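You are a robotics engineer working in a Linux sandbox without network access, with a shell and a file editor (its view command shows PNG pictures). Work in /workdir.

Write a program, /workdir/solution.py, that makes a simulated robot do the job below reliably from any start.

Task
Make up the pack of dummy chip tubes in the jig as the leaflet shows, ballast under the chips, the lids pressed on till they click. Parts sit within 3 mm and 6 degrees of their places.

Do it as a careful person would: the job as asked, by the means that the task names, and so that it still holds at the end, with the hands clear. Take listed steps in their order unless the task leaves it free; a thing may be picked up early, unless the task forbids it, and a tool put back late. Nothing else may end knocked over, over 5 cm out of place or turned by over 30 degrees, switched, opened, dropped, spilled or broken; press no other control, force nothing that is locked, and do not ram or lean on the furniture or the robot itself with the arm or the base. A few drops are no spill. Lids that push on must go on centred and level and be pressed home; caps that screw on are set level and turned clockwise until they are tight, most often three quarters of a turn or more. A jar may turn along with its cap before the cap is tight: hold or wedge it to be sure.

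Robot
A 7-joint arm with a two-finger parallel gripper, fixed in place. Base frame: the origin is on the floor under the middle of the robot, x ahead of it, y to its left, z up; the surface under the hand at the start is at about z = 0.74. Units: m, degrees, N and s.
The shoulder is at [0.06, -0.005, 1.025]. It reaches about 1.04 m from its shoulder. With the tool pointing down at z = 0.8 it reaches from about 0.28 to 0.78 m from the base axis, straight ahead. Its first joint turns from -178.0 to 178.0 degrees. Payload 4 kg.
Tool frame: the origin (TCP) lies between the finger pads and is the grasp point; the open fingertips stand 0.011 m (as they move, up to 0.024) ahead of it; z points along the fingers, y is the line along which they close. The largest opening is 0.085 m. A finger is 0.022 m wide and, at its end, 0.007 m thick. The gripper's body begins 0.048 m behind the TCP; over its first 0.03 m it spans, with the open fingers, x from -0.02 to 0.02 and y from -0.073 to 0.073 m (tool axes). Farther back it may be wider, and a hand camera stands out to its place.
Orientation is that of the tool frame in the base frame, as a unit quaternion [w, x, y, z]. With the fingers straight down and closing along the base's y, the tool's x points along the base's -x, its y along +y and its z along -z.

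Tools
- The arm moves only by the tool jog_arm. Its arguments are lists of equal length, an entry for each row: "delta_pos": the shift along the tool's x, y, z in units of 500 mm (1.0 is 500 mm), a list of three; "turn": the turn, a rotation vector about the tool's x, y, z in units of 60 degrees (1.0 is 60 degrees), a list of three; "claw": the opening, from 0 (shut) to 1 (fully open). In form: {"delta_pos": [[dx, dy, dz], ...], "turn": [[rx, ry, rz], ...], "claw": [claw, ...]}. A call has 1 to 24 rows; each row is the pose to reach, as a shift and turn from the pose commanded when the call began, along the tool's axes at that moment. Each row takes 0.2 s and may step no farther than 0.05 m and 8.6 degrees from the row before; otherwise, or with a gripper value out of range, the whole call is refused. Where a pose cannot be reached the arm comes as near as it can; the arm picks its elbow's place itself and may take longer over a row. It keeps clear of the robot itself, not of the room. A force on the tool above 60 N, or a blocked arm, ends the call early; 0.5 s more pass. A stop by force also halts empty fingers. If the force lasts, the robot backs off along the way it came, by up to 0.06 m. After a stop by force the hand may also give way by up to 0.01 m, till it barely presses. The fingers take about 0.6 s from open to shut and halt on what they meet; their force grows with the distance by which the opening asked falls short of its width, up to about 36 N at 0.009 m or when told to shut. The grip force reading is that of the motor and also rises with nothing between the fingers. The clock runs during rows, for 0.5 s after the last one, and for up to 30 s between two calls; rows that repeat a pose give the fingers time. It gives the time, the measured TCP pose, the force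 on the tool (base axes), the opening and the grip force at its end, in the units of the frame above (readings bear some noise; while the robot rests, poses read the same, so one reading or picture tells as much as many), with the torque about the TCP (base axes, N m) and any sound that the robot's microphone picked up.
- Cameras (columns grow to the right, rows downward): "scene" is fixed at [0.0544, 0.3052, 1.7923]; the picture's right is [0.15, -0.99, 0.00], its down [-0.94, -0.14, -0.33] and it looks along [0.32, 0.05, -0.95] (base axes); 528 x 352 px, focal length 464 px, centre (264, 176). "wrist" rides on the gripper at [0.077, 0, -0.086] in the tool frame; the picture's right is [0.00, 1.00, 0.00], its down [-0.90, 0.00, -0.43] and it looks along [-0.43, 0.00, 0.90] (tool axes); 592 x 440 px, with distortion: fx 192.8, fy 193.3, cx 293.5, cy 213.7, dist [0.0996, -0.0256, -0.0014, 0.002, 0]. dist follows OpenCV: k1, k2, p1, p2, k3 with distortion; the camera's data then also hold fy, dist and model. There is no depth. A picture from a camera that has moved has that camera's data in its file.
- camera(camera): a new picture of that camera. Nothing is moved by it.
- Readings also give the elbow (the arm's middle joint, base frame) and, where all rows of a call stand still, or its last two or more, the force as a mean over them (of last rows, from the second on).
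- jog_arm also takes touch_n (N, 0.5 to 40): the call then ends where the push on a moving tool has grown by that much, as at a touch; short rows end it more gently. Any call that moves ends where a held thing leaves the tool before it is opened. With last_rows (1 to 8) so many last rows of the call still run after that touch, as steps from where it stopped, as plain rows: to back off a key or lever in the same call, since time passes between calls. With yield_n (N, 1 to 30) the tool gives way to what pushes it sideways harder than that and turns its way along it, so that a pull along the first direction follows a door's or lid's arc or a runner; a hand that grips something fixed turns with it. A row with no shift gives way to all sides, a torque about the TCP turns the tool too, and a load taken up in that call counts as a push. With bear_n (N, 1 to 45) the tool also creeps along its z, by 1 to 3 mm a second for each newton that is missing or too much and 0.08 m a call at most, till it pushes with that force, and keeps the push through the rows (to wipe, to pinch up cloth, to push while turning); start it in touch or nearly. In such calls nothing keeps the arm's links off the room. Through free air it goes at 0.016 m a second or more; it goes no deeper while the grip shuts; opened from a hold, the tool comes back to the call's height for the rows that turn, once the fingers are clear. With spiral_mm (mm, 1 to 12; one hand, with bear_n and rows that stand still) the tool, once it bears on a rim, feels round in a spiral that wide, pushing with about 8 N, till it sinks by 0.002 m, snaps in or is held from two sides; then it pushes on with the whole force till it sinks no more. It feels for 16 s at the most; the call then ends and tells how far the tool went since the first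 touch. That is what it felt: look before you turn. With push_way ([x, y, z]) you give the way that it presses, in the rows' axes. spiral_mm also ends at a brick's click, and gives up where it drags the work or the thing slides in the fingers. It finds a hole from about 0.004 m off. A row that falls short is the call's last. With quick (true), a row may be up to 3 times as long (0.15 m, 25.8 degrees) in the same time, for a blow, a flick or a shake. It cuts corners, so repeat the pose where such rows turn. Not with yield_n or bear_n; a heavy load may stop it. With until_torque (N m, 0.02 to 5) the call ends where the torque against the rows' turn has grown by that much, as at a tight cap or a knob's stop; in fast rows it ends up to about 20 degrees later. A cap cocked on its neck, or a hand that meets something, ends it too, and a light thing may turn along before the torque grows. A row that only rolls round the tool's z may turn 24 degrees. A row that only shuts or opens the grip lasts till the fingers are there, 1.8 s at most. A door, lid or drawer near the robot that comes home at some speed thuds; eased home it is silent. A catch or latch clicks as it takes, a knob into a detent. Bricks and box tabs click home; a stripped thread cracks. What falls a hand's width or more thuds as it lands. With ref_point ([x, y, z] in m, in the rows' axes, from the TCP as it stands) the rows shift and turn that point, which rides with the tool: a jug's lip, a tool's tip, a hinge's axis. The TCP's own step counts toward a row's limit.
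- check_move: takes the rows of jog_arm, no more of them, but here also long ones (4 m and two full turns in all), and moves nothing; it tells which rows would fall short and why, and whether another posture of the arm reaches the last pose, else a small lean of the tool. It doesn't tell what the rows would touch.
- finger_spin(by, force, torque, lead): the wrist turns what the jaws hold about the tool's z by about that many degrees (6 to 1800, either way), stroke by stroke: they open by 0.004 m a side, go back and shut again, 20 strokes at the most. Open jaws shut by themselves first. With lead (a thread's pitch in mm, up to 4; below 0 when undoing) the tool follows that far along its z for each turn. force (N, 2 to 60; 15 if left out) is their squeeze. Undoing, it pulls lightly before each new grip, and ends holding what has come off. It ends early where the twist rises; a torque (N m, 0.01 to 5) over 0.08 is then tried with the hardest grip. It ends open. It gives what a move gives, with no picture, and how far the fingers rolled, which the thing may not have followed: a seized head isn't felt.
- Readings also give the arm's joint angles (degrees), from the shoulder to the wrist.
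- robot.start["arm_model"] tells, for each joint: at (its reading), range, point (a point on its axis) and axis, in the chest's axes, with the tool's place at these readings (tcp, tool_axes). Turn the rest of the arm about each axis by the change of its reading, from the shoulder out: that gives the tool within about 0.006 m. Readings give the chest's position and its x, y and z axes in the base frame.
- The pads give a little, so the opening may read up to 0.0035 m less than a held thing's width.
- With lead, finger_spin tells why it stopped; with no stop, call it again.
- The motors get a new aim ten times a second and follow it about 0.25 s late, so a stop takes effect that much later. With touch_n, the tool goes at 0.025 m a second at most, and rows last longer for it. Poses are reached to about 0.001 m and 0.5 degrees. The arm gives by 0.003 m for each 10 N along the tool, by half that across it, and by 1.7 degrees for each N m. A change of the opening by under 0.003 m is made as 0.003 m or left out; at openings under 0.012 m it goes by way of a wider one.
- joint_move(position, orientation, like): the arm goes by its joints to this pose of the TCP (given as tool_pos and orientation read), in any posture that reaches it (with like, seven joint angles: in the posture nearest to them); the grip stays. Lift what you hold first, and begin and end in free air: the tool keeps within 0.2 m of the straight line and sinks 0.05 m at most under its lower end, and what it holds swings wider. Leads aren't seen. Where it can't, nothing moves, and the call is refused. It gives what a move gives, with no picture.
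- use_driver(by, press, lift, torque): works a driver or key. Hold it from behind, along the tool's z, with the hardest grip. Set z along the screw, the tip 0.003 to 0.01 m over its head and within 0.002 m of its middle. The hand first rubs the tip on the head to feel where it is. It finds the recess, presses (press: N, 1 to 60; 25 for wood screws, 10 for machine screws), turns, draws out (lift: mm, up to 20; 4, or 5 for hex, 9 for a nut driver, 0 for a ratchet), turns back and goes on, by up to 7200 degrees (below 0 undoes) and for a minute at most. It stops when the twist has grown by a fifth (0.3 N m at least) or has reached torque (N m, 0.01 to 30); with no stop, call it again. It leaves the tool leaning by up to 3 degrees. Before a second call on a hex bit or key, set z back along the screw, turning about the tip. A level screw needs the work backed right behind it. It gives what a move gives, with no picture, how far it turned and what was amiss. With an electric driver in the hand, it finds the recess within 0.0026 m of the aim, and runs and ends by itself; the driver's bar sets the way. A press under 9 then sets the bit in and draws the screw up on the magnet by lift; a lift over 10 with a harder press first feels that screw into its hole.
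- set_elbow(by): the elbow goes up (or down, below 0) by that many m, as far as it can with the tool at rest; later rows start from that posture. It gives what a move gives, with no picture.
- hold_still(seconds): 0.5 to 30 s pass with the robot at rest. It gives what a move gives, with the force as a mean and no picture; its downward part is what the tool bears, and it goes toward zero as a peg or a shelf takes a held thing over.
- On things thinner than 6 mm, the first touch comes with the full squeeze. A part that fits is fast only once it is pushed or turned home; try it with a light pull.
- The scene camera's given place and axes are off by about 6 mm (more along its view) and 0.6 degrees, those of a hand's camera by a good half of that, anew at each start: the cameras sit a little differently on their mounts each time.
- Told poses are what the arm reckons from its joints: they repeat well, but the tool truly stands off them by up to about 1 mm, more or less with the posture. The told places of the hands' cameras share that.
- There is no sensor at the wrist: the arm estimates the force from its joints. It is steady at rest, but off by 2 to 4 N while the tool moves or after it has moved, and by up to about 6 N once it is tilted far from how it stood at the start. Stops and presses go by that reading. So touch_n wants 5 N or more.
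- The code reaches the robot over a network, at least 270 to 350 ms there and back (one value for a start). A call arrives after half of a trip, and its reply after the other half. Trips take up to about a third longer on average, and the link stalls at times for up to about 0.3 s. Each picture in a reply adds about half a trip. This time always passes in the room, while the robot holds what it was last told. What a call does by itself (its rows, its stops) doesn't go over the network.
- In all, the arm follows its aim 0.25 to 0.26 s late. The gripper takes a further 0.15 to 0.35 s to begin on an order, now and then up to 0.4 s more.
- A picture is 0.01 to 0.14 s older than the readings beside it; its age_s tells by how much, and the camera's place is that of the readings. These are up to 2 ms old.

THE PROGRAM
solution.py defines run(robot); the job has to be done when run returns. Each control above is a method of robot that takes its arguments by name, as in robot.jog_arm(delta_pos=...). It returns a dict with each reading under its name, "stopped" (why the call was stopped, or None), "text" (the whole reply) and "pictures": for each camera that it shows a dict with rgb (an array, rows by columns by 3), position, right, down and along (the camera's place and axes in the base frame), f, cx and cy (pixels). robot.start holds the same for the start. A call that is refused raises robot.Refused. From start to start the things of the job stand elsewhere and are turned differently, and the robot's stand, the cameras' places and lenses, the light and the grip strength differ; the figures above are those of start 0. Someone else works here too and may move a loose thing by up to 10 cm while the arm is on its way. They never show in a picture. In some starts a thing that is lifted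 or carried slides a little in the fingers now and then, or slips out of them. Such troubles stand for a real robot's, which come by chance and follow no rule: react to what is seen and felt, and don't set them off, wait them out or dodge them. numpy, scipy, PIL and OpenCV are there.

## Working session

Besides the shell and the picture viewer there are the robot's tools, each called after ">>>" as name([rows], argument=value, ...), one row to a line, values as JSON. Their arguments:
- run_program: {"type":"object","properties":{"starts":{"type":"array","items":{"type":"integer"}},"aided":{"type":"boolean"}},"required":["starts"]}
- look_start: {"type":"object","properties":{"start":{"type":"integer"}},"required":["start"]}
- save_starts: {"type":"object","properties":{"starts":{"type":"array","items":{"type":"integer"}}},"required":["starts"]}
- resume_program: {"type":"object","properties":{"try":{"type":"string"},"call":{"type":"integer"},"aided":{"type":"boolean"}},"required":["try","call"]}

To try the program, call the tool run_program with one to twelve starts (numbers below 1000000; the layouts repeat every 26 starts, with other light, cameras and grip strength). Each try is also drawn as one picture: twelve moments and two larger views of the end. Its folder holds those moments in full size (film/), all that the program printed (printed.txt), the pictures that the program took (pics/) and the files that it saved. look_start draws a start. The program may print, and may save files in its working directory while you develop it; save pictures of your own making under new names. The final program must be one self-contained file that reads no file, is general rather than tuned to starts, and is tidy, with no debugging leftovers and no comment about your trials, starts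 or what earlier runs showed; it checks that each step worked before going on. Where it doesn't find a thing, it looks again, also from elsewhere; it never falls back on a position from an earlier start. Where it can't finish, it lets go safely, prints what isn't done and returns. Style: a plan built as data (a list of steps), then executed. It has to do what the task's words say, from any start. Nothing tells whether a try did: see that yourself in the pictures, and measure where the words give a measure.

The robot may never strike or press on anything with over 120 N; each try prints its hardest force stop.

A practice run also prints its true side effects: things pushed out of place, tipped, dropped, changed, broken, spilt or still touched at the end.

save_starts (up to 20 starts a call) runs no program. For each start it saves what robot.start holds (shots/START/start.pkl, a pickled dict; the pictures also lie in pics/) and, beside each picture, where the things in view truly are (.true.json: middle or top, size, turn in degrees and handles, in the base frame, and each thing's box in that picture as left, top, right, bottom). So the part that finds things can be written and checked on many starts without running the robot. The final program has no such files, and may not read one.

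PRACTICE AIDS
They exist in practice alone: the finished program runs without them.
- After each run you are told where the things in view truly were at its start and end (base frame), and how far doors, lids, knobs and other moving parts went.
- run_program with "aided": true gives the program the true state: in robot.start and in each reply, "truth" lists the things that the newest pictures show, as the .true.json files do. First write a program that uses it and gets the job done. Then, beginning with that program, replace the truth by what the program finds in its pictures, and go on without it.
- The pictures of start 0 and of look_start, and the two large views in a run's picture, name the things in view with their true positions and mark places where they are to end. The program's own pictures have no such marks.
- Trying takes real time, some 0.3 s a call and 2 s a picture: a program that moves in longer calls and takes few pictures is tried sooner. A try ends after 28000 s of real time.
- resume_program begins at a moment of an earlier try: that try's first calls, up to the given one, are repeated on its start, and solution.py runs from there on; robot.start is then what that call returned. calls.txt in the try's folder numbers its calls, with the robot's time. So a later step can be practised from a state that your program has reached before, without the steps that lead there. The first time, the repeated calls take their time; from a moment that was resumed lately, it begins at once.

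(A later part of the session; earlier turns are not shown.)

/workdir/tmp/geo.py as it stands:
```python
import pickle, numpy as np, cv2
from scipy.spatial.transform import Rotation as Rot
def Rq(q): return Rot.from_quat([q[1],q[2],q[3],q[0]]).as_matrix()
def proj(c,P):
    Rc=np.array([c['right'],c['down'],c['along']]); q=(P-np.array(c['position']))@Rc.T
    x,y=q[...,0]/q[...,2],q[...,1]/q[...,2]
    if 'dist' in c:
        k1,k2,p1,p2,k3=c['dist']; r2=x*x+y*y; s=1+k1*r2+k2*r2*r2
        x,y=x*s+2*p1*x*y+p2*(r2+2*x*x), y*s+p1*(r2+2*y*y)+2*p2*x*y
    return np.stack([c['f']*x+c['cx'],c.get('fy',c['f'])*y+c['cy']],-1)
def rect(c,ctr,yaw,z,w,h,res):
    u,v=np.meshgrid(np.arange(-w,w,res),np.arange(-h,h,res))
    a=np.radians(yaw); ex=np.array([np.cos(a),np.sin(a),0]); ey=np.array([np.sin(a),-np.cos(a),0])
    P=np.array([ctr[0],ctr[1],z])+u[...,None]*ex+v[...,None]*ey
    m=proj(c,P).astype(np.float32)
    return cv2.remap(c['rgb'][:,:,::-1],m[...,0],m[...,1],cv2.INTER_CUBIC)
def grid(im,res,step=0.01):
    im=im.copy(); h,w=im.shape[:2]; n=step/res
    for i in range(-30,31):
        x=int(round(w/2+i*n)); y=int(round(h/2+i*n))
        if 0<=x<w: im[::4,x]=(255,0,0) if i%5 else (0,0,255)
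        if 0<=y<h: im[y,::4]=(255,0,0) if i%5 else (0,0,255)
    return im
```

View /workdir/tmp/a.png

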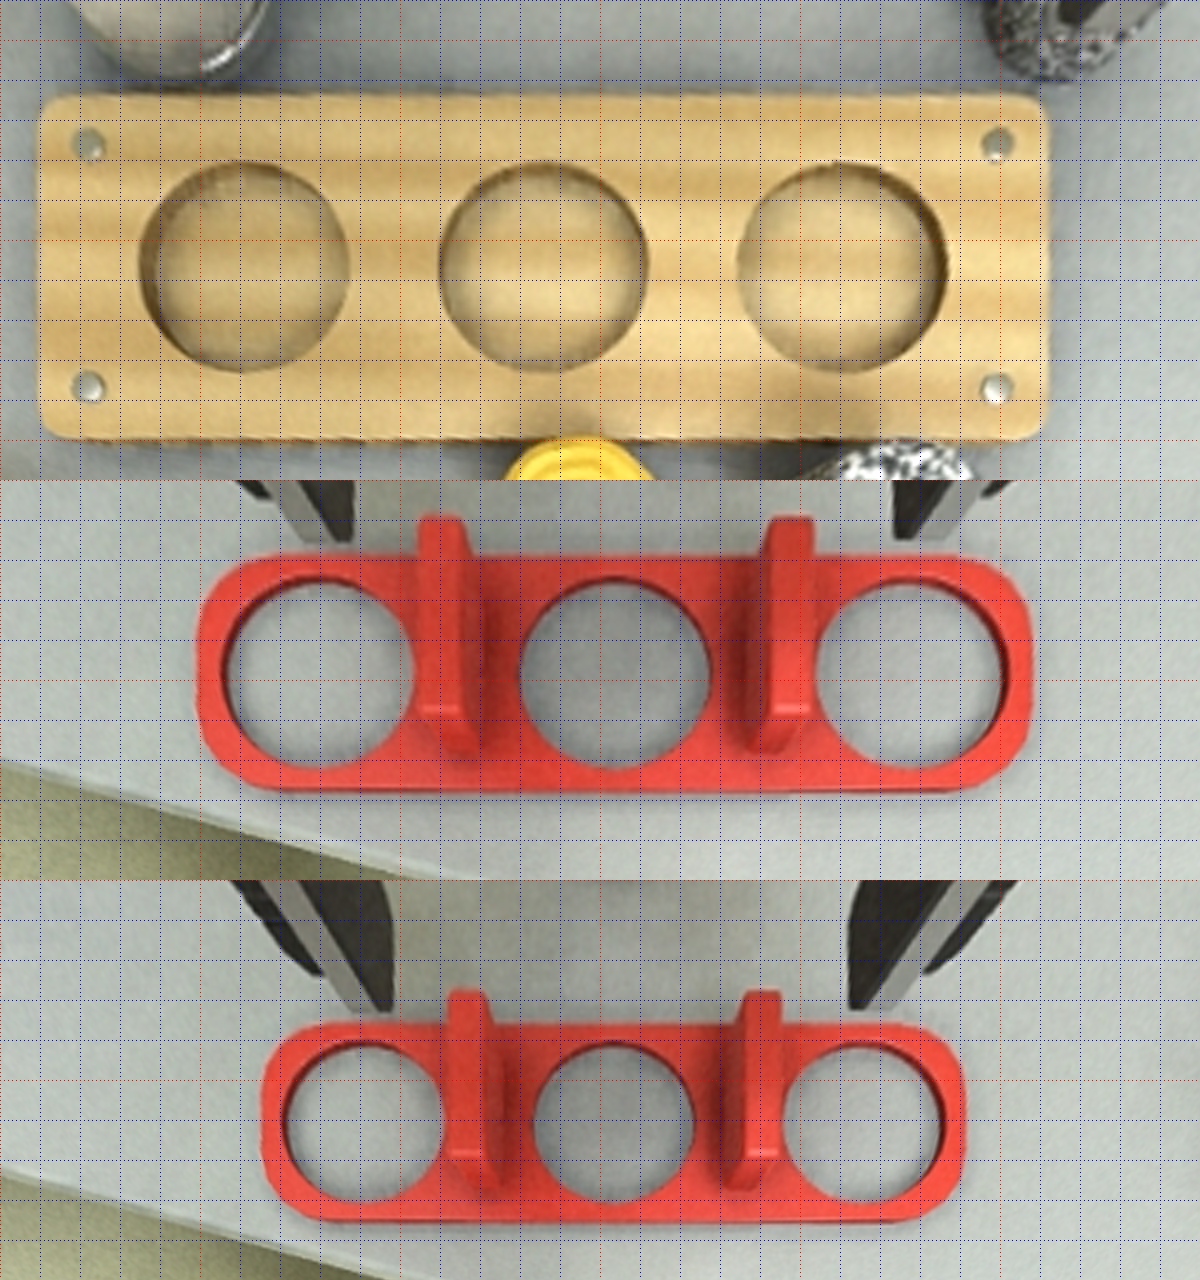

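```bash
cd /workdir; cat > tmp/base.py <<'E'
import numpy as np, cv2, pickle
from scipy.spatial.transform import Rotation as Rot

def Rq(q): return Rot.from_quat([q[1],q[2],q[3],q[0]]).as_matrix()
def frame(psi, tilt=0.0):
    R0=np.array([[1,0,0],[0,-1,0],[0,0,-1.]])
    return Rot.from_euler('z',psi,degrees=True).as_matrix()@Rot.from_euler('y',-tilt,degrees=True).as_matrix()@R0
def wrap(a): return (a+180)%360-180
class A:
    def __init__(s,robot):
        s.r=robot; s.last=robot.start; s.k=0
        s.p=np.array(s.last['tool_pos']); s.R=Rq(s.last['orientation']); s.claw=1.0
        s.psi=np.degrees(np.arctan2(s.R[1,0],s.R[0,0])); s.tilt=0
        phi=np.degrees(np.arctan2(s.p[1],s.p[0])); j7=s.last['joint angles'][6]
        s.psi=phi+j7+wrap(s.psi-phi-j7)
    def rows(s,W,**kw):
        while W:
            w,W=W[:24],W[24:]
            s.last=s.r.jog_arm(delta_pos=[(s.R.T@(a-s.p)/0.5).tolist() for a,b in w],turn=[(np.degrees(Rot.from_matrix(s.R.T@b).as_rotvec())/60).tolist() for a,b in w],claw=[s.claw]*len(w),**kw)
            s.p,s.R=w[-1]
            L=s.last
            e=np.array(L['tool_pos'])-s.p
            print('t%.1f'%L['time_s'],L['tool_pos'],'err',(e*1000).round(1),np.degrees(Rot.from_matrix(Rq(L['orientation'])@s.R.T).as_rotvec()).round(2),'F',L['wrist_force'],L['moment'],'op',L['opening'],L['gripper_force'],L['joint angles'],L['stopped'],{k:v for k,v in L.items() if k not in ('stopped','text','time_s','tool_pos','orientation','wrist_force','moment','opening','gripper_force','joint angles','elbow',"joints allow a turn about the tool's z of",'chest position','chest axes','truth','pictures')})
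            if L['stopped']:
                print(L['text']); s.p=np.array(L['tool_pos']); return
    def go(s,p,psi=None,tilt=0,step=0.04,**kw):
        p=np.array(p,float); psi=s.psi if psi is None else psi
        n=max(1,int(np.ceil(max(np.linalg.norm(p-s.p)/step,np.hypot(psi-s.psi,tilt-s.tilt)/8))))
        W=[(s.p+(p-s.p)*i/n,frame(s.psi+(psi-s.psi)*i/n,s.tilt+(tilt-s.tilt)*i/n)) for i in range(1,n+1)]
        s.psi,s.tilt=psi,tilt
        s.rows(W,**kw)
    def grip(s,w):
        s.claw=w/0.085; s.rows([(s.p,s.R)]*2)
    def shot(s,tag=''):
        r=s.r.camera(camera='wrist'); c=r['pictures']['wrist']; R=Rq(s.last['orientation'])
        print('shot',s.k,tag,((R.T@(c['position']-s.last['tool_pos']))*1000).round(1))
        pickle.dump(dict(c=c,last={k:v for k,v in s.last.items() if k!='pictures'},tag=tag,truth=r.get('truth')),open(f'w{s.k}.pkl','wb')); s.k+=1
        return r
E
cat tmp/base.py > solution.py; cat >> solution.py <<'E'
def run(robot):
    a=A(robot)
    j=np.array([0.4665,0.353,0.74])
    for psi in (135,45,-45,-100):
        d=np.array([np.cos(np.radians(psi)),np.sin(np.radians(psi)),0])
        a.go(j+[0,0,0.2]-0.03*d,psi); a.shot('jig')
        a.go(j+[0,0,0.125]-0.03*d,psi); a.go(a.p); a.go(a.p); a.shot('jig')
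        a.go(j+[0,0,0.2]-0.03*d,psi)
    for (x,y,h,w) in ((0.233,0.667,0.095,0.046),(0.19,0.388,0.068,0.051),(0.593,0.069,0.036,0.039),(0.668,-0.034,0.016,0.052),(0.675,0.088,0.05,0.039)):
        for psi in (-45,135):
            d=np.array([np.cos(np.radians(psi)),np.sin(np.radians(psi)),0])
            z=max(0.74+h+0.04,0.86 if y>0.3 else 0.81)
            a.go([a.p[0],a.p[1],0.92]); a.go([x,y,0.92],psi); a.go(np.array([x,y,z])-0.03*d); a.shot('part')
    a.go([a.p[0],a.p[1],0.92])
    for w in (0.07,0.06,0.05,0.04,0.02,0.0):
        a.grip(w); a.grip(w); a.shot('fingers')
E
```

```text
(no output)
```

>>> run_program(starts=[0])

```text
start 0: the program ran to its end; ended at 149 s after 87 calls; force stops 0; side effects: none; picture: runs/005_start0/film.png
truly, at the start (base frame, m): plain tube middle [0.233, 0.667, 0.787], turned 154.0 degrees; pink sleeve middle [0.19, 0.388, 0.774], turned 117.0 degrees; ballast weight middle [0.597, 0.308, 0.765], turned 108.0 degrees; fake chip stack middle [0.412, 0.3, 0.758], turned 131.0 degrees; plain tube middle [0.437, 0.474, 0.787], turned 173.0 degrees; green sleeve middle [0.199, 0.539, 0.774], turned -156.0 degrees; ballast weight middle [0.675, 0.088, 0.765], turned 56.0 degrees; fake chip stack middle [0.632, 0.187, 0.758], turned 93.0 degrees; plain tube middle [0.242, 0.464, 0.787], turned -124.0 degrees; blue sleeve middle [0.291, 0.366, 0.774], turned -95.0 degrees; ballast weight middle [0.458, 0.25, 0.765], turned 138.0 degrees; fake chip stack middle [0.593, 0.069, 0.758], turned -115.0 degrees; tube carrier middle [0.409, 0.167, 0.754], turned 150.0 degrees; tube lid middle [0.668, -0.034, 0.748], turned -162.0 degrees; tube lid middle [0.82, 0.219, 0.748], turned -61.0 degrees; tube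 lid middle [0.742, 0.134, 0.748], turned -154.0 degrees
truly, at the end (base frame, m): plain tube middle [0.233, 0.667, 0.787], turned 154.0 degrees; pink sleeve middle [0.19, 0.388, 0.774], turned 117.0 degrees; ballast weight middle [0.597, 0.308, 0.765], turned 108.0 degrees; fake chip stack middle [0.412, 0.3, 0.758], turned 131.0 degrees; plain tube middle [0.437, 0.474, 0.787], turned 173.0 degrees; green sleeve middle [0.199, 0.539, 0.774], turned -156.0 degrees; ballast weight middle [0.675, 0.088, 0.765], turned 56.0 degrees; fake chip stack middle [0.632, 0.187, 0.758], turned 93.0 degrees; plain tube middle [0.242, 0.464, 0.787], turned -124.0 degrees; blue sleeve middle [0.291, 0.366, 0.774], turned -95.0 degrees; ballast weight middle [0.458, 0.25, 0.765], turned 138.0 degrees; fake chip stack middle [0.593, 0.069, 0.758], turned -115.0 degrees; tube carrier middle [0.409, 0.167, 0.754], turned 150.0 degrees; tube lid middle [0.668, -0.034, 0.748], turned -162.0 degrees; tube lid middle [0.82, 0.219, 0.748], turned -61.0 degrees; tube lid middle [0.742, 0.134, 0.748], turned -154.0 degrees
0.9191] err [-0.2 -0.3 -0.9] [ 0.11 -0.04 -0.03] F [-1.2, 1.2, -2.0] [-0.1, -0.19, 0.0] op 0.0703 0.0 [2.4, 52.2, -9.3, 48.4, 7.3, 79.8, 125.6] None {'mean force': [-1.05, 1.18, -2.0]}
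shot 18 fingers [ 76.1  -0.5 -87. ]
t132.8 [0.696, 0.0665, 0.9191] err [-0.2 -0.3 -0.9] [ 0.11 -0.04 -0.03] F [-1.1, 1.1, -1.8] [-0.08, -0.18, 0.01] op 0.0604 0.0 [2.4, 52.2, -9.3, 48.4, 7.3, 79.8, 125.6] None {'mean force': [-1.05, 1.17, -2.02]}
t134.1 [0.696, 0.0665, 0.9191] err [-0.2 -0.3 -0.9] [ 0.11 -0.04 -0.03] F [-1.1, 1.1, -2.0] [-0.09, -0.19, 0.01] op 0.0604 0.0 [2.4, 52.2, -9.3, 48.4, 7.3, 79.8, 125.6] None {'mean force': [-1.07, 1.16, -1.99]}
shot 19 fingers [ 76.1  -0.5 -87. ]
t136.3 [0.696, 0.0665, 0.9191] err [-0.2 -0.3 -0.9] [ 0.11 -0.04 -0.03] F [-1.2, 1.1, -2.1] [-0.09, -0.19, 0.01] op 0.0505 0.0 [2.4, 52.2, -9.3, 48.4, 7.3, 79.8, 125.6] None {'mean force': [-1.05, 1.14, -1.97]}
t137.8 [0.696, 0.0665, 0.9191] err [-0.2 -0.3 -0.9] [ 0.11 -0.04 -0.03] F [-1.0, 1.2, -2.1] [-0.09, -0.17, 0.01] op 0.0505 0.0 [2.4, 52.2, -9.3, 48.4, 7.3, 79.8, 125.6] None {'mean force': [-1.05, 1.21, -1.94]}
shot 20 fingers [ 76.1  -0.5 -87. ]
t139.9 [0.696, 0.0665, 0.9191] err [-0.2 -0.3 -0.9] [ 0.11 -0.04 -0.03] F [-1.3, 1.2, -1.9] [-0.11, -0.2, 0.01] op 0.0403 0.0 [2.4, 52.2, -9.3, 48.4, 7.3, 79.8, 125.6] None {'mean force': [-1.05, 1.2, -1.95]}
t141.2 [0.696, 0.0665, 0.9191] err [-0.2 -0.3 -0.9] [ 0.11 -0.04 -0.03] F [-1.1, 1.0, -2.0] [-0.08, -0.17, 0.0] op 0.0403 0.0 [2.4, 52.2, -9.3, 48.4, 7.3, 79.8, 125.6] None {'mean force': [-1.06, 1.23, -1.92]}
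shot 21 fingers [ 76.1  -0.5 -87. ]
t143.5 [0.696, 0.0665, 0.9191] err [-0.2 -0.3 -0.9] [ 0.11 -0.04 -0.03] F [-1.0, 1.2, -2.0] [-0.11, -0.16, 0.0] op 0.0205 0.0 [2.4, 52.2, -9.3, 48.4, 7.3, 79.8, 125.6] None {'mean force': [-1.07, 1.24, -1.96]}
t144.9 [0.696, 0.0665, 0.9191] err [-0.2 -0.3 -0.9] [ 0.11 -0.04 -0.03] F [-1.0, 1.2, -1.9] [-0.09, -0.16, 0.0] op 0.0205 0.1 [2.4, 52.2, -9.3, 48.4, 7.3, 79.8, 125.6] None {'mean force': [-1.05, 1.28, -1.92]}
shot 22 fingers [ 76.1  -0.5 -87. ]
t147.2 [0.696, 0.0665, 0.9191] err [-0.2 -0.3 -0.9] [ 0.11 -0.04 -0.03] F [-0.9, 1.3, -1.9] [-0.11, -0.16, 0.01] op 0.0 27.2 [2.4, 52.2, -9.3, 48.4, 7.3, 79.8, 125.6] None {'mean force': [-1.03, 1.3, -1.88]}
t148.4 [0.696, 0.0665, 0.9191] err [-0.2 -0.3 -0.9] [ 0.11 -0.04 -0.03] F [-1.1, 1.2, -1.9] [-0.09, -0.18, 0.0] op 0.0 26.7 [2.4, 52.2, -9.3, 48.4, 7.3, 79.8, 125.6] None {'mean force': [-1.05, 1.28, -1.92]}
shot 23 fingers [ 76.1  -0.5 -87. ]
```

```bash
cd /workdir; head -45 runs/005_start0/printed.txt | cut -c1-190; python3 - <<'E'
import sys; sys.path.insert(0,'tmp')
from geo import *
ims=[]
for i in (1,3,5,8,9,10,12,14,16):
    w=pickle.load(open(f'runs/005_start0/w{i}.pkl','rb')); ims.append(w['c']['rgb'][:,:,::-1])
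cv2.imwrite('tmp/a.png',np.vstack([np.hstack(ims[i:i+3]) for i in (0,3,6)]))
E
```

```text
t2.0 [0.4877, 0.3319, 0.94] err [-0.   0.1  0. ] [-0.15 -0.06 -0.18] F [-0.8, -1.5, -0.5] [0.27, -0.13, 0.02] op 0.0851 0.3 [25.6, 38.5, -22.4, 74.4, 14.7, 70.1, 86.2] None {}
shot 0 jig [ 75.8  -0.8 -86.8]
t3.9 [0.488, 0.3319, 0.8641] err [ 0.3  0.1 -0.9] [-0.11  0.04  0.08] F [-0.5, 0.1, -0.7] [-0.35, -0.05, 0.04] op 0.0851 0.0 [25.8, 43.3, -21.3, 80.6, 16.9, 59.4, 84.6] None {}
t5.0 [0.4881, 0.3319, 0.8648] err [ 0.4  0.1 -0.2] [-0.04 -0.11 -0.03] F [-0.6, 0.3, -0.9] [-0.38, -0.07, 0.03] op 0.0851 0.1 [25.8, 43.2, -21.3, 80.7, 16.9, 59.3, 84.6] None {'mean force': 
t6.1 [0.4881, 0.3319, 0.8647] err [ 0.4  0.1 -0.3] [-0.04 -0.11 -0.03] F [-0.7, 0.2, -0.7] [-0.37, -0.09, 0.04] op 0.0851 0.0 [25.8, 43.2, -21.3, 80.7, 16.9, 59.3, 84.6] None {'mean force': 
shot 1 jig [ 76.   -0.5 -87.1]
t8.0 [0.4883, 0.3316, 0.9401] err [ 0.6 -0.2  0.1] [ 0.11 -0.04 -0.03] F [-0.7, 0.4, -0.3] [-0.25, 0.04, -0.05] op 0.0851 0.1 [25.1, 38.4, -23.0, 74.6, 15.0, 69.9, 86.3] None {}
t11.3 [0.4455, 0.3321, 0.94] err [0.2 0.3 0. ] [ 0.04 -0.11  0.03] F [0.4, 0.9, -1.2] [-0.14, 0.04, -0.16] op 0.0851 0.0 [39.3, 32.1, -2.0, 82.8, 1.2, 65.0, 3.4] None {}
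shot 2 jig [ 76.2   0.6 -86.9]
t13.1 [0.4458, 0.3317, 0.8654] err [ 0.5 -0.1  0.4] [ 0.04 -0.11  0.18] F [1.0, -0.2, 0.6] [0.07, 0.08, -0.09] op 0.0851 0.2 [40.1, 37.2, -0.7, 88.8, 0.5, 53.9, 4.2] None {}
t14.2 [0.4453, 0.3315, 0.865] err [ 0.  -0.3  0. ] [ 0.04 -0.11  0.18] F [0.4, 2.1, -1.9] [-0.2, 0.0, 0.03] op 0.0851 0.0 [40.1, 37.2, -0.7, 89.0, 0.5, 53.7, 4.2] None {'mean force': [0.28, 
t15.3 [0.4453, 0.3315, 0.8649] err [ 0.  -0.3 -0.1] [ 0.04 -0.11  0.18] F [0.2, 2.2, -1.8] [-0.22, -0.04, 0.03] op 0.0851 0.2 [40.1, 37.2, -0.7, 89.0, 0.5, 53.7, 4.2] None {'mean force': [0.
shot 3 jig [ 76.3   0.7 -86.8]
t17.3 [0.445, 0.3318, 0.9402] err [-0.3  0.   0.2] [ 0.04 -0.11  0.18] F [-1.6, 0.9, -1.9] [-0.16, -0.2, -0.1] op 0.0851 0.0 [40.0, 31.9, -1.0, 83.0, 0.6, 65.0, 4.1] None {}
t20.7 [0.4455, 0.3745, 0.9398] err [ 0.2  0.3 -0.2] [ 0.02 -0.26 -0.13] F [-0.5, -0.5, -0.6] [-0.09, -0.12, -0.1] op 0.0851 0.1 [55.5, 36.2, 20.2, 77.0, -12.6, 68.8, -79.5] None {}
shot 4 jig [ 78.3   0.4 -87.1]
t22.6 [0.4456, 0.3741, 0.8656] err [ 0.3 -0.1  0.6] [ 0.02 -0.26 -0.03] F [1.9, -0.4, 0.0] [0.04, 0.27, -0.13] op 0.0851 0.2 [55.6, 41.1, 20.0, 83.1, -15.2, 58.3, -77.2] None {}
t23.7 [0.4453, 0.3737, 0.8651] err [ 0.  -0.5  0.1] [ 0.02 -0.26 -0.03] F [0.6, -1.2, -1.0] [0.03, 0.05, 0.0] op 0.0851 0.0 [55.6, 41.0, 20.0, 83.3, -15.2, 58.1, -77.2] None {'mean force': [
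t24.7 [0.4453, 0.3737, 0.865] err [ 0.  -0.5  0. ] [ 0.02 -0.26 -0.03] F [0.6, -1.2, -1.1] [0.05, 0.05, -0.01] op 0.0851 0.1 [55.6, 41.0, 20.0, 83.3, -15.2, 58.1, -77.2] None {'mean force': 
shot 5 jig [ 77.5   0.4 -86.9]
t26.9 [0.4451, 0.3741, 0.9403] err [-0.2 -0.1  0.3] [ 0.12 -0.3  -0.03] F [0.5, 0.8, -2.7] [-0.3, 0.02, -0.08] op 0.0851 0.1 [56.1, 36.1, 21.1, 77.2, -13.1, 68.8, -79.0] None {}
t29.1 [0.4719, 0.3826, 0.9395] err [ 0.2  0.1 -0.5] [-0.16  0.01 -0.14] F [-0.2, -2.0, -2.2] [0.13, 0.0, 0.07] op 0.0851 0.2 [60.0, 41.4, 33.7, 70.9, -22.4, 74.0, -127.1] None {}
shot 6 jig [ 78.2  -0.5 -87.4]
t31.1 [0.4721, 0.382, 0.8643] err [ 0.4 -0.5 -0.7] [ 0.01  0.16 -0.14] F [0.1, -0.7, -1.9] [0.16, 0.05, -0.01] op 0.0851 0.1 [59.5, 45.9, 31.6, 77.2, -24.8, 63.9, -124.8] None {}
t32.2 [0.472, 0.3821, 0.8647] err [ 0.3 -0.4 -0.3] [0.   0.   0.02] F [0.1, -0.8, -2.2] [0.19, 0.04, 0.0] op 0.0851 0.1 [59.5, 45.8, 31.6, 77.3, -24.8, 63.8, -124.8] None {'mean force': [0.0
t33.3 [0.472, 0.382, 0.8646] err [ 0.3 -0.5 -0.4] [0.   0.   0.02] F [0.2, -0.6, -2.0] [0.16, 0.05, -0.01] op 0.0851 0.1 [59.5, 45.8, 31.6, 77.3, -24.8, 63.8, -124.8] None {'mean force': [0.
shot 7 jig [ 77.7  -0.2 -87.5]
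t35.3 [0.4715, 0.3827, 0.9399] err [-0.2  0.2 -0.1] [-0.09 -0.07  0.02] F [-1.3, -0.6, -2.1] [0.04, -0.39, -0.07] op 0.0851 0.1 [59.9, 41.3, 33.2, 71.0, -22.1, 73.8, -127.3] None {}
t36.4 [0.4722, 0.3823, 0.9201] err [ 0.5 -0.2  0.1] [ 0.    0.   -0.14] F [-0.5, -0.3, -1.3] [0.15, 0.06, -0.13] op 0.0851 0.0 [59.7, 42.4, 32.7, 72.8, -22.6, 71.2, -126.7] None {}
t39.5 [0.2336, 0.6667, 0.9188] err [ 0.6 -0.3 -1.2] [ 0.02 -0.26 -0.03] F [0.1, 0.8, -1.0] [-0.19, -0.1, -0.01] op 0.0851 0.1 [79.4, 63.0, 20.3, 25.5, -17.8, 92.9, -115.8] None {}
t40.8 [0.2113, 0.6878, 0.8746] err [-0.5 -0.4 -0.4] [ 0.02 -0.26 -0.03] F [-0.9, -0.6, -2.3] [-0.05, -0.2, -0.06] op 0.0851 0.0 [81.0, 67.7, 19.9, 22.8, -18.2, 90.6, -118.5] None {}
shot 8 part [ 77.9   0.4 -87.3]
t42.7 [0.2122, 0.6884, 0.9199] err [ 0.4  0.2 -0.1] [ 0.12 -0.3  -0.18] F [-0.1, 0.6, -1.6] [-0.05, 0.06, -0.24] op 0.0851 0.0 [79.0, 69.7, 19.7, 9.3, -18.5, 101.3, -120.9] None {}
t48.2 [0.2331, 0.6672, 0.9198] err [ 0.1  0.2 -0.2] [ 0.06 -0.15  0.23] F [-1.6, 0.4, -1.2] [-0.17, 0.02, 0.0] op 0.0851 0.0 [76.3, 62.8, 4.5, 24.8, -3.8, 92.3, 60.8] None {}
t49.5 [0.2539, 0.6461, 0.8747] err [-0.3  0.3 -0.3] [ 0.02 -0.26 -0.03] F [0.3, 0.2, -2.6] [-0.01, 0.06, 0.02] op 0.0851 0.1 [74.4, 59.8, 3.9, 39.7, -3.3, 80.5, 63.1] None {}
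shot 9 part [ 75.8  -0.1 -87.2]
t51.4 [0.2545, 0.6457, 0.9192] err [ 0.3 -0.1 -0.8] [ 0.02 -0.26 -0.03] F [0.5, -1.2, -1.7] [0.08, 0.07, 0.0] op 0.0851 0.1 [74.2, 58.7, 3.7, 33.9, -3.0, 87.4, 62.8] None {}
t57.3 [0.19, 0.3883, 0.9201] err [0.  0.3 0.1] [ 0.21 -0.09 -0.03] F [0.2, 0.9, 0.1] [-0.05, -0.03, -0.13] op 0.0851 0.2 [95.9, 23.5, 33.7, 105.6, -15.6, 55.3, -100.6] None {}
t58.6 [0.1688, 0.4083, 0.8596] err [ 0.  -0.9 -0.4] [-0.04 -0.11 -0.03] F [-0.4, 0.7, 0.2] [-0.01, 0.01, 0.08] op 0.0851 0.1 [96.0, 30.7, 30.0, 107.6, -20.3, 47.0, -100.4] None {}
shot 10 part [ 77.5   0.5 -87.4]
t60.6 [0.169, 0.4088, 0.9199] err [ 0.2 -0.4 -0.1] [ 0.21 -0.09  0.08] F [-0.5, 1.6, -1.2] [-0.12, -0.02, -0.11] op 0.0851 0.1 [96.0, 24.6, 29.3, 103.0, -14.2, 55.9, -105.8] None {}
t66.2 [0.1903, 0.3877, 0.9199] err [ 0.3 -0.3 -0.1] [ 0.17 -0.19 -0.03] F [-1.3, 0.6, -1.9] [-0.15, -0.16, -0.08] op 0.0851 0.1 [60.5, 22.5, -14.7, 104.4, 7.2, 53.7, 56.7] None {}
t67.5 [0.2113, 0.3659, 0.8594] err [ 0.1 -0.9 -0.6] [-0.11  0.04 -0.03] F [-0.6, -0.1, -2.1] [-0.01, -0.08, 0.0] op 0.0851 0.0 [58.6, 27.0, -12.0, 111.4, 8.1, 42.5, 59.7] None {}
shot 11 part [ 76.4  -0.4 -87.4]
t69.5 [0.211, 0.3667, 0.9203] err [-0.2 -0.1  0.3] [ 0.06 -0.15 -0.13] F [-1.2, 0.9, -2.2] [-0.26, 0.03, -0.15] op 0.0851 0.0 [57.1, 21.1, -13.8, 106.5, 6.3, 53.1, 61.1] None {}
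```

View /workdir/tmp/a.png

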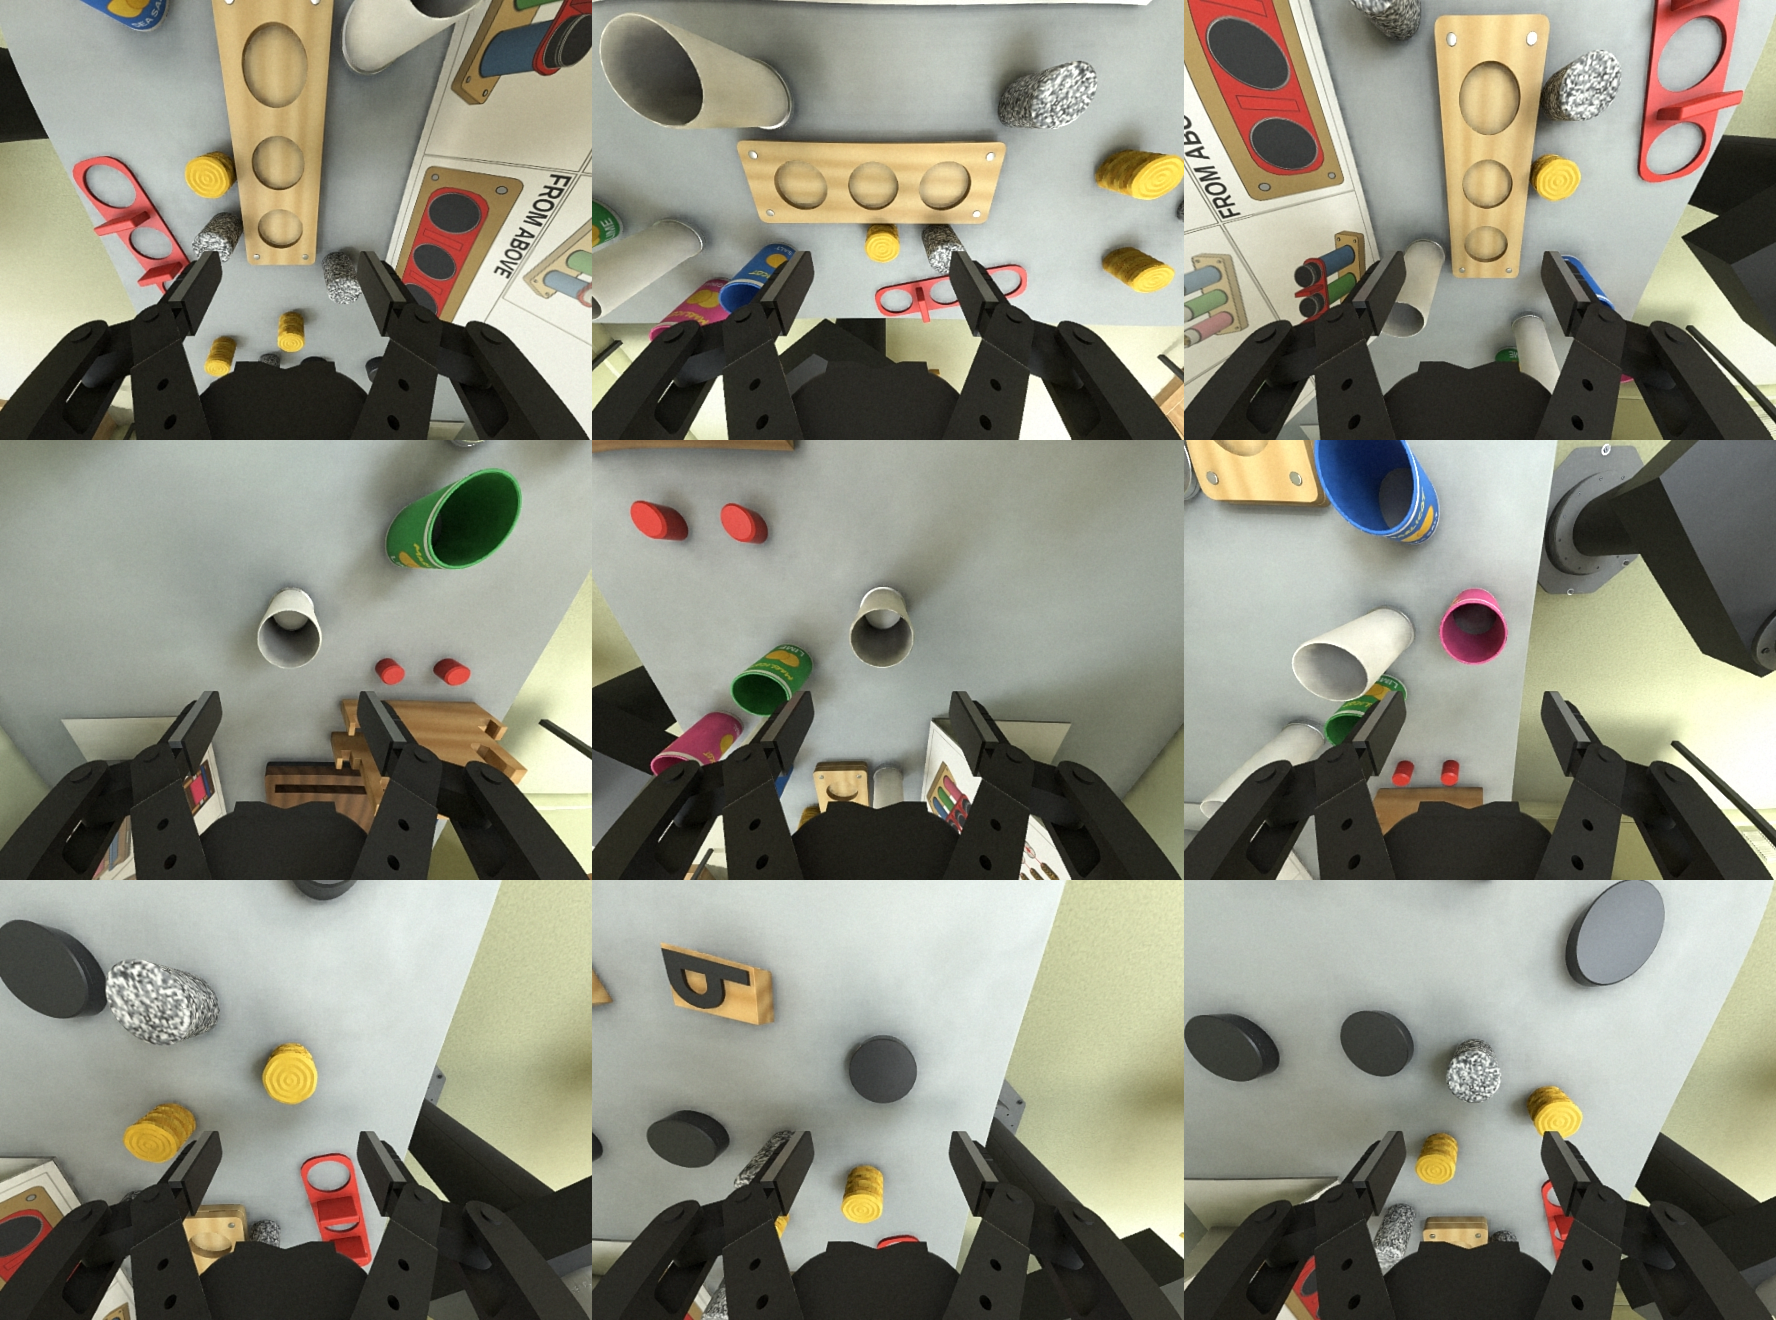

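```bash
cd /workdir; cat > tmp/cal0.py <<'E'
import sys; sys.path.insert(0,'tmp')
from geo import *
from scipy.optimize import least_squares
from scipy.ndimage import map_coordinates
W=[pickle.load(open(f'runs/005_start0/w{i}.pkl','rb')) for i in range(24)]
CR=np.array([[0,1,0],[-0.9025,0,-0.4307],[-0.4307,0,0.9025]]); CP=np.array([0.077,0,-0.087])
for w in W[:18]:
    c=w['c']; Rc=np.array([c['right'],c['down'],c['along']]); Rt=Rc.T@CR
    print(((c['position']-Rt@CP-w['last']['tool_pos'])*1000).round(1), np.degrees(Rot.from_matrix(Rq(w['last']['orientation']).T@Rt).as_rotvec()).round(2),w['last']['tool_pos'])
def fix(c,x):
    c=dict(c); Rc=np.array([c['right'],c['down'],c['along']]); Rt=Rc.T@CR
    c['position']=c['position']+Rt@x[:3]*1e-3
    Rc=Rot.from_rotvec(np.radians(x[3:6])).as_matrix()@Rc
    c['right'],c['down'],c['along']=Rc; return c
def J(j,P):
    a=np.radians(j[2]); return np.c_[j[0]+P[:,0]*np.cos(a)-P[:,1]*np.sin(a), j[1]+P[:,0]*np.sin(a)+P[:,1]*np.cos(a), P[:,2]+j[3]]
S=np.array([[1,1,0],[1,-1,0],[-1,1,0],[-1,-1,0]])*1.0
x0=np.r_[np.zeros(6),0.4665,0.353,-45,0.757,0.113,0.030]
x=x0
for it in range(3):
    obs=[]
    for k,w in enumerate(W[:8]):
        c=fix(w['c'],x); im=c['rgb'].astype(float)+5
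        f=np.log(im[...,0]/im[...,2])
        for i,P in enumerate(J(x[6:10],S*[x[10],x[11],0])):
            R=0.007 if it else 0.009
            u,v=np.meshgrid(np.arange(-R,R,0.00025),np.arange(-R,R,0.00025)); Q=P+np.stack([u,v,0*u],-1)
            m=proj(c,Q)
            if m[...,1].min()<2 or m[...,1].max()>285: continue
            g=map_coordinates(f,[m[...,1],m[...,0]],order=1); rr=np.hypot(u,v)
            bg=np.median(g[rr>0.006]); wt=np.clip(1-g/bg-0.25,0,0.5)*(rr<R)
            if bg<0.3: continue
            ctr=(Q*wt[...,None]).sum((0,1))/wt.sum()
            obs.append((k,i,proj(c,ctr)))
    def res(x):
        P=J(x[6:10],S*[x[10],x[11],0])
        return np.concatenate([proj(fix(W[k]['c'],x),P[i])-m for k,i,m in obs]+[x[:3]/20,x[3:6]/2])
    r=least_squares(res,x,loss='soft_l1',f_scale=0.3,x_scale='jac'); x=r.x
    print(len(obs),x.round(4),np.median(abs(r.fun)))
print(r.fun.round(1))
print(np.sqrt(np.diag(np.linalg.inv(r.jac.T@r.jac))).round(4)*0.3)
np.save('tmp/x0.npy',x)
res=0.0002
rows=[]
for k,(px,py,h) in zip((8,10,12,14,16),((0.233,0.667,0.095),(0.19,0.388,0.068),(0.593,0.069,0.036),(0.668,-0.034,0.016),(0.675,0.088,0.05))):
    rows.append(np.vstack([grid(rect(fix(W[k+i]['c'],x),(px,py),0,0.74+h,0.03,0.03,res),res,0.005) for i in (0,1)]))
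a=np.hstack(rows)
b=grid(rect(fix(W[3]['c'],x),x[6:8],x[8],x[9],0.15,0.05,res),res,0.005)
cv2.imwrite('tmp/a.png',np.vstack([a,b]))
E
python3 tmp/cal0.py
```

```text
[ 0.5 -1.1 -0.3] [ 0.    0.04 -0.26] [0.4877, 0.3319, 0.94]
[ 0.4 -1.   0.1] [ 0.1   0.01 -0.11] [0.4881, 0.3319, 0.8647]
[ 0.1 -1.2 -0.2] [-0.03  0.01 -0.17] [0.4455, 0.3321, 0.94]
[ 0.  -1.  -0.2] [-0.03 -0.02 -0.03] [0.4453, 0.3315, 0.8649]
[ 0.5 -1.3  0.1] [ 0.01  0.01 -0.11] [0.4455, 0.3745, 0.9398]
[ 0.1 -0.7 -0.1] [ 0.01  0.01 -0.03] [0.4453, 0.3737, 0.865]
[ 0.2 -1.1  0.5] [ 0.01 -0.07 -0.1 ] [0.4719, 0.3826, 0.9395]
[ 0.1 -0.9  0.4] [0.04 0.1  0.04] [0.472, 0.382, 0.8646]
[ 0.4 -0.8  0.3] [-0.   -0.03  0.02] [0.2113, 0.6878, 0.8746]
[ 0.8 -0.9  0.2] [ 0.02 -0.   -0.04] [0.2539, 0.6461, 0.8747]
[-0.  -0.7  0.4] [ 0.07 -0.01 -0.12] [0.1688, 0.4083, 0.8596]
[ 0.4 -0.7  0.5] [-0.13 -0.11 -0.01] [0.2113, 0.3659, 0.8594]
[-0.7 -0.9 -0.7] [-0.1  -0.05 -0.05] [0.5727, 0.0899, 0.8161]
[ 0.6 -1.3  0.2] [-0.   -0.05 -0.06] [0.6143, 0.0483, 0.8167]
[-0.4 -0.6 -0.6] [-0.15 -0.   -0.08] [0.6478, -0.0129, 0.8097]
[ 0.3 -1.1 -0.1] [-0.04 -0.09 -0.03] [0.6893, -0.0551, 0.8104]
[-0.4 -0.2  0.1] [-0.04  0.05  0.  ] [0.6542, 0.1088, 0.8304]
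[ 0.2 -1.4  0.1] [ 0.12 -0.15 -0.07] [0.6971, 0.067, 0.8291]/workdir/tmp/cal0.py:33: RuntimeWarning: invalid value encountered in divide
  ctr=(Q*wt[...,None]).sum((0,1))/wt.sum()
Traceback (most recent call last):
  File "/workdir/tmp/cal0.py", line 38, in <module>
    r=least_squares(res,x,loss='soft_l1',f_scale=0.3,x_scale='jac'); x=r.x
ValueError: Residuals are not finite in the initial point.
```

View /workdir/tmp/a.png

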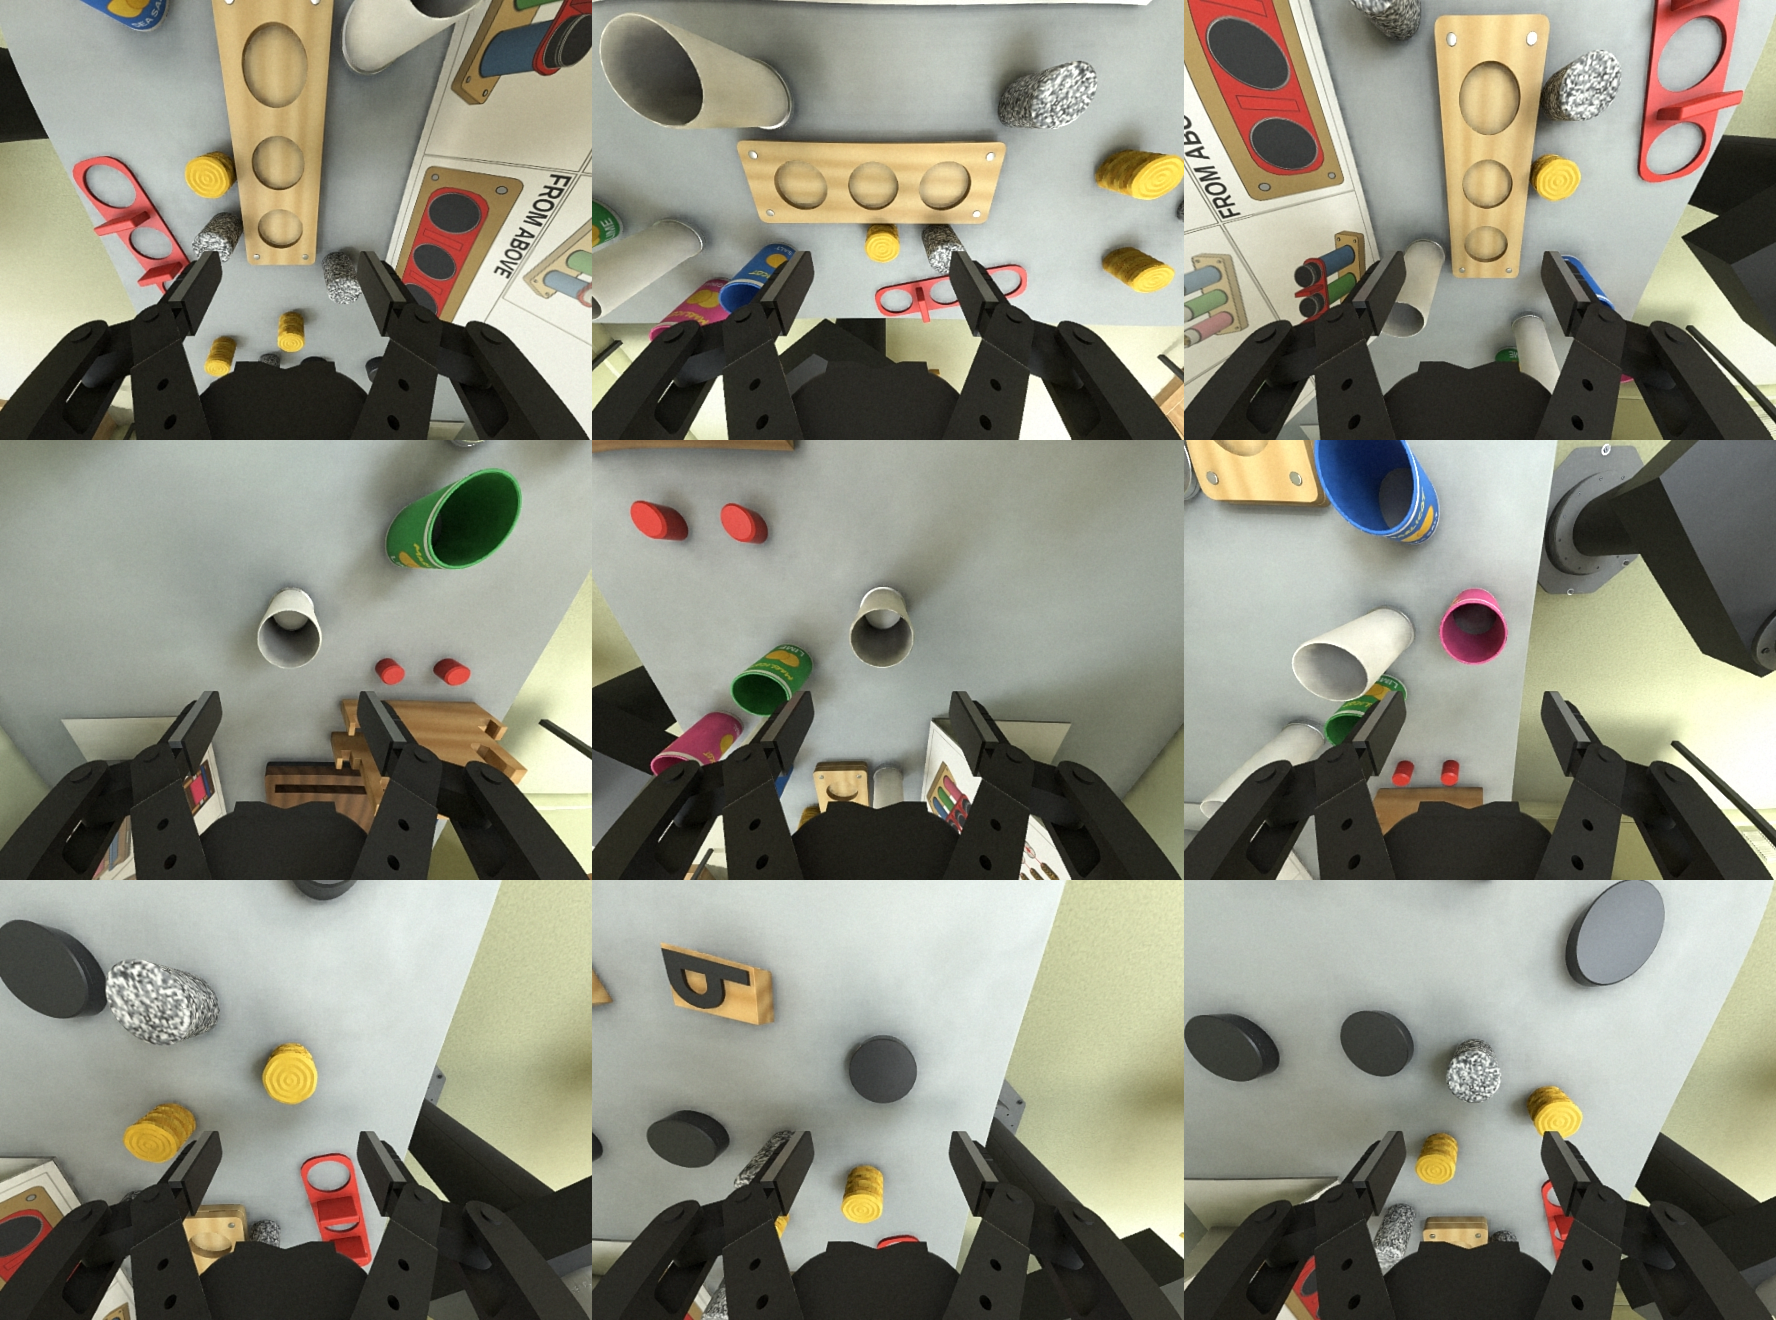

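```bash
cd /workdir; sed -i 's/0.4665,0.353,-45/0.4535,0.352,-45/; s/if bg<0.3: continue/if bg<0.3 or wt.sum()<20: continue/; s/^for w in W\[:18\]:/for w in []:/' tmp/cal0.py; python3 tmp/cal0.py
```

```text
30 [ 1.19120e+00  1.00310e+00  6.21000e-01 -1.98900e-01 -1.75000e-01
 -6.35000e-02  4.51600e-01  3.50800e-01 -4.49716e+01  7.57600e-01
  1.11800e-01  3.02000e-02] 0.25957712900795116
30 [ 1.97430e+00  3.34930e+00 -6.14300e-01 -1.43200e-01  1.24300e-01
  1.88000e-02  4.50700e-01  3.50100e-01 -4.51215e+01  7.58500e-01
  1.11700e-01  2.99000e-02] 0.06738883844181487
30 [ 1.9734e+00  3.3175e+00 -6.4400e-01 -1.4550e-01  1.1730e-01  1.6100e-02
  4.5070e-01  3.5010e-01 -4.5119e+01  7.5840e-01  1.1170e-01  2.9900e-02] 0.06690807266028287
[ 0.1  0.   0.  -0.1 -0.1 -0.  -0.  -0.1  0.1 -0.   0.2 -0.2 -0.1  0.
 -0.1 -0.1  0.  -0.   0.1  0.  -0.  -0.1 -0.1 -0.1  0.2  0.2  0.1  0.1
  0.   0.2  0.2  0.2 -0.   0.3  0.1  0.3 -0.  -0.3  0.1 -0.1  0.1  0.
 -0.1  0.2  0.1  0.   0.2 -0.3 -0.1  0.  -0.1  0.  -0.3  0.   0.  -0.
 -0.1 -0.1 -0.3  0.4  0.1  0.2 -0.  -0.1  0.1  0. ]
[4.0218e-01 6.3816e-01 5.9973e+00 8.0520e-02 2.6811e-01 5.4441e-01
 9.0000e-05 1.8000e-04 6.0174e-01 6.0600e-03 4.5000e-04 1.5000e-04]
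```

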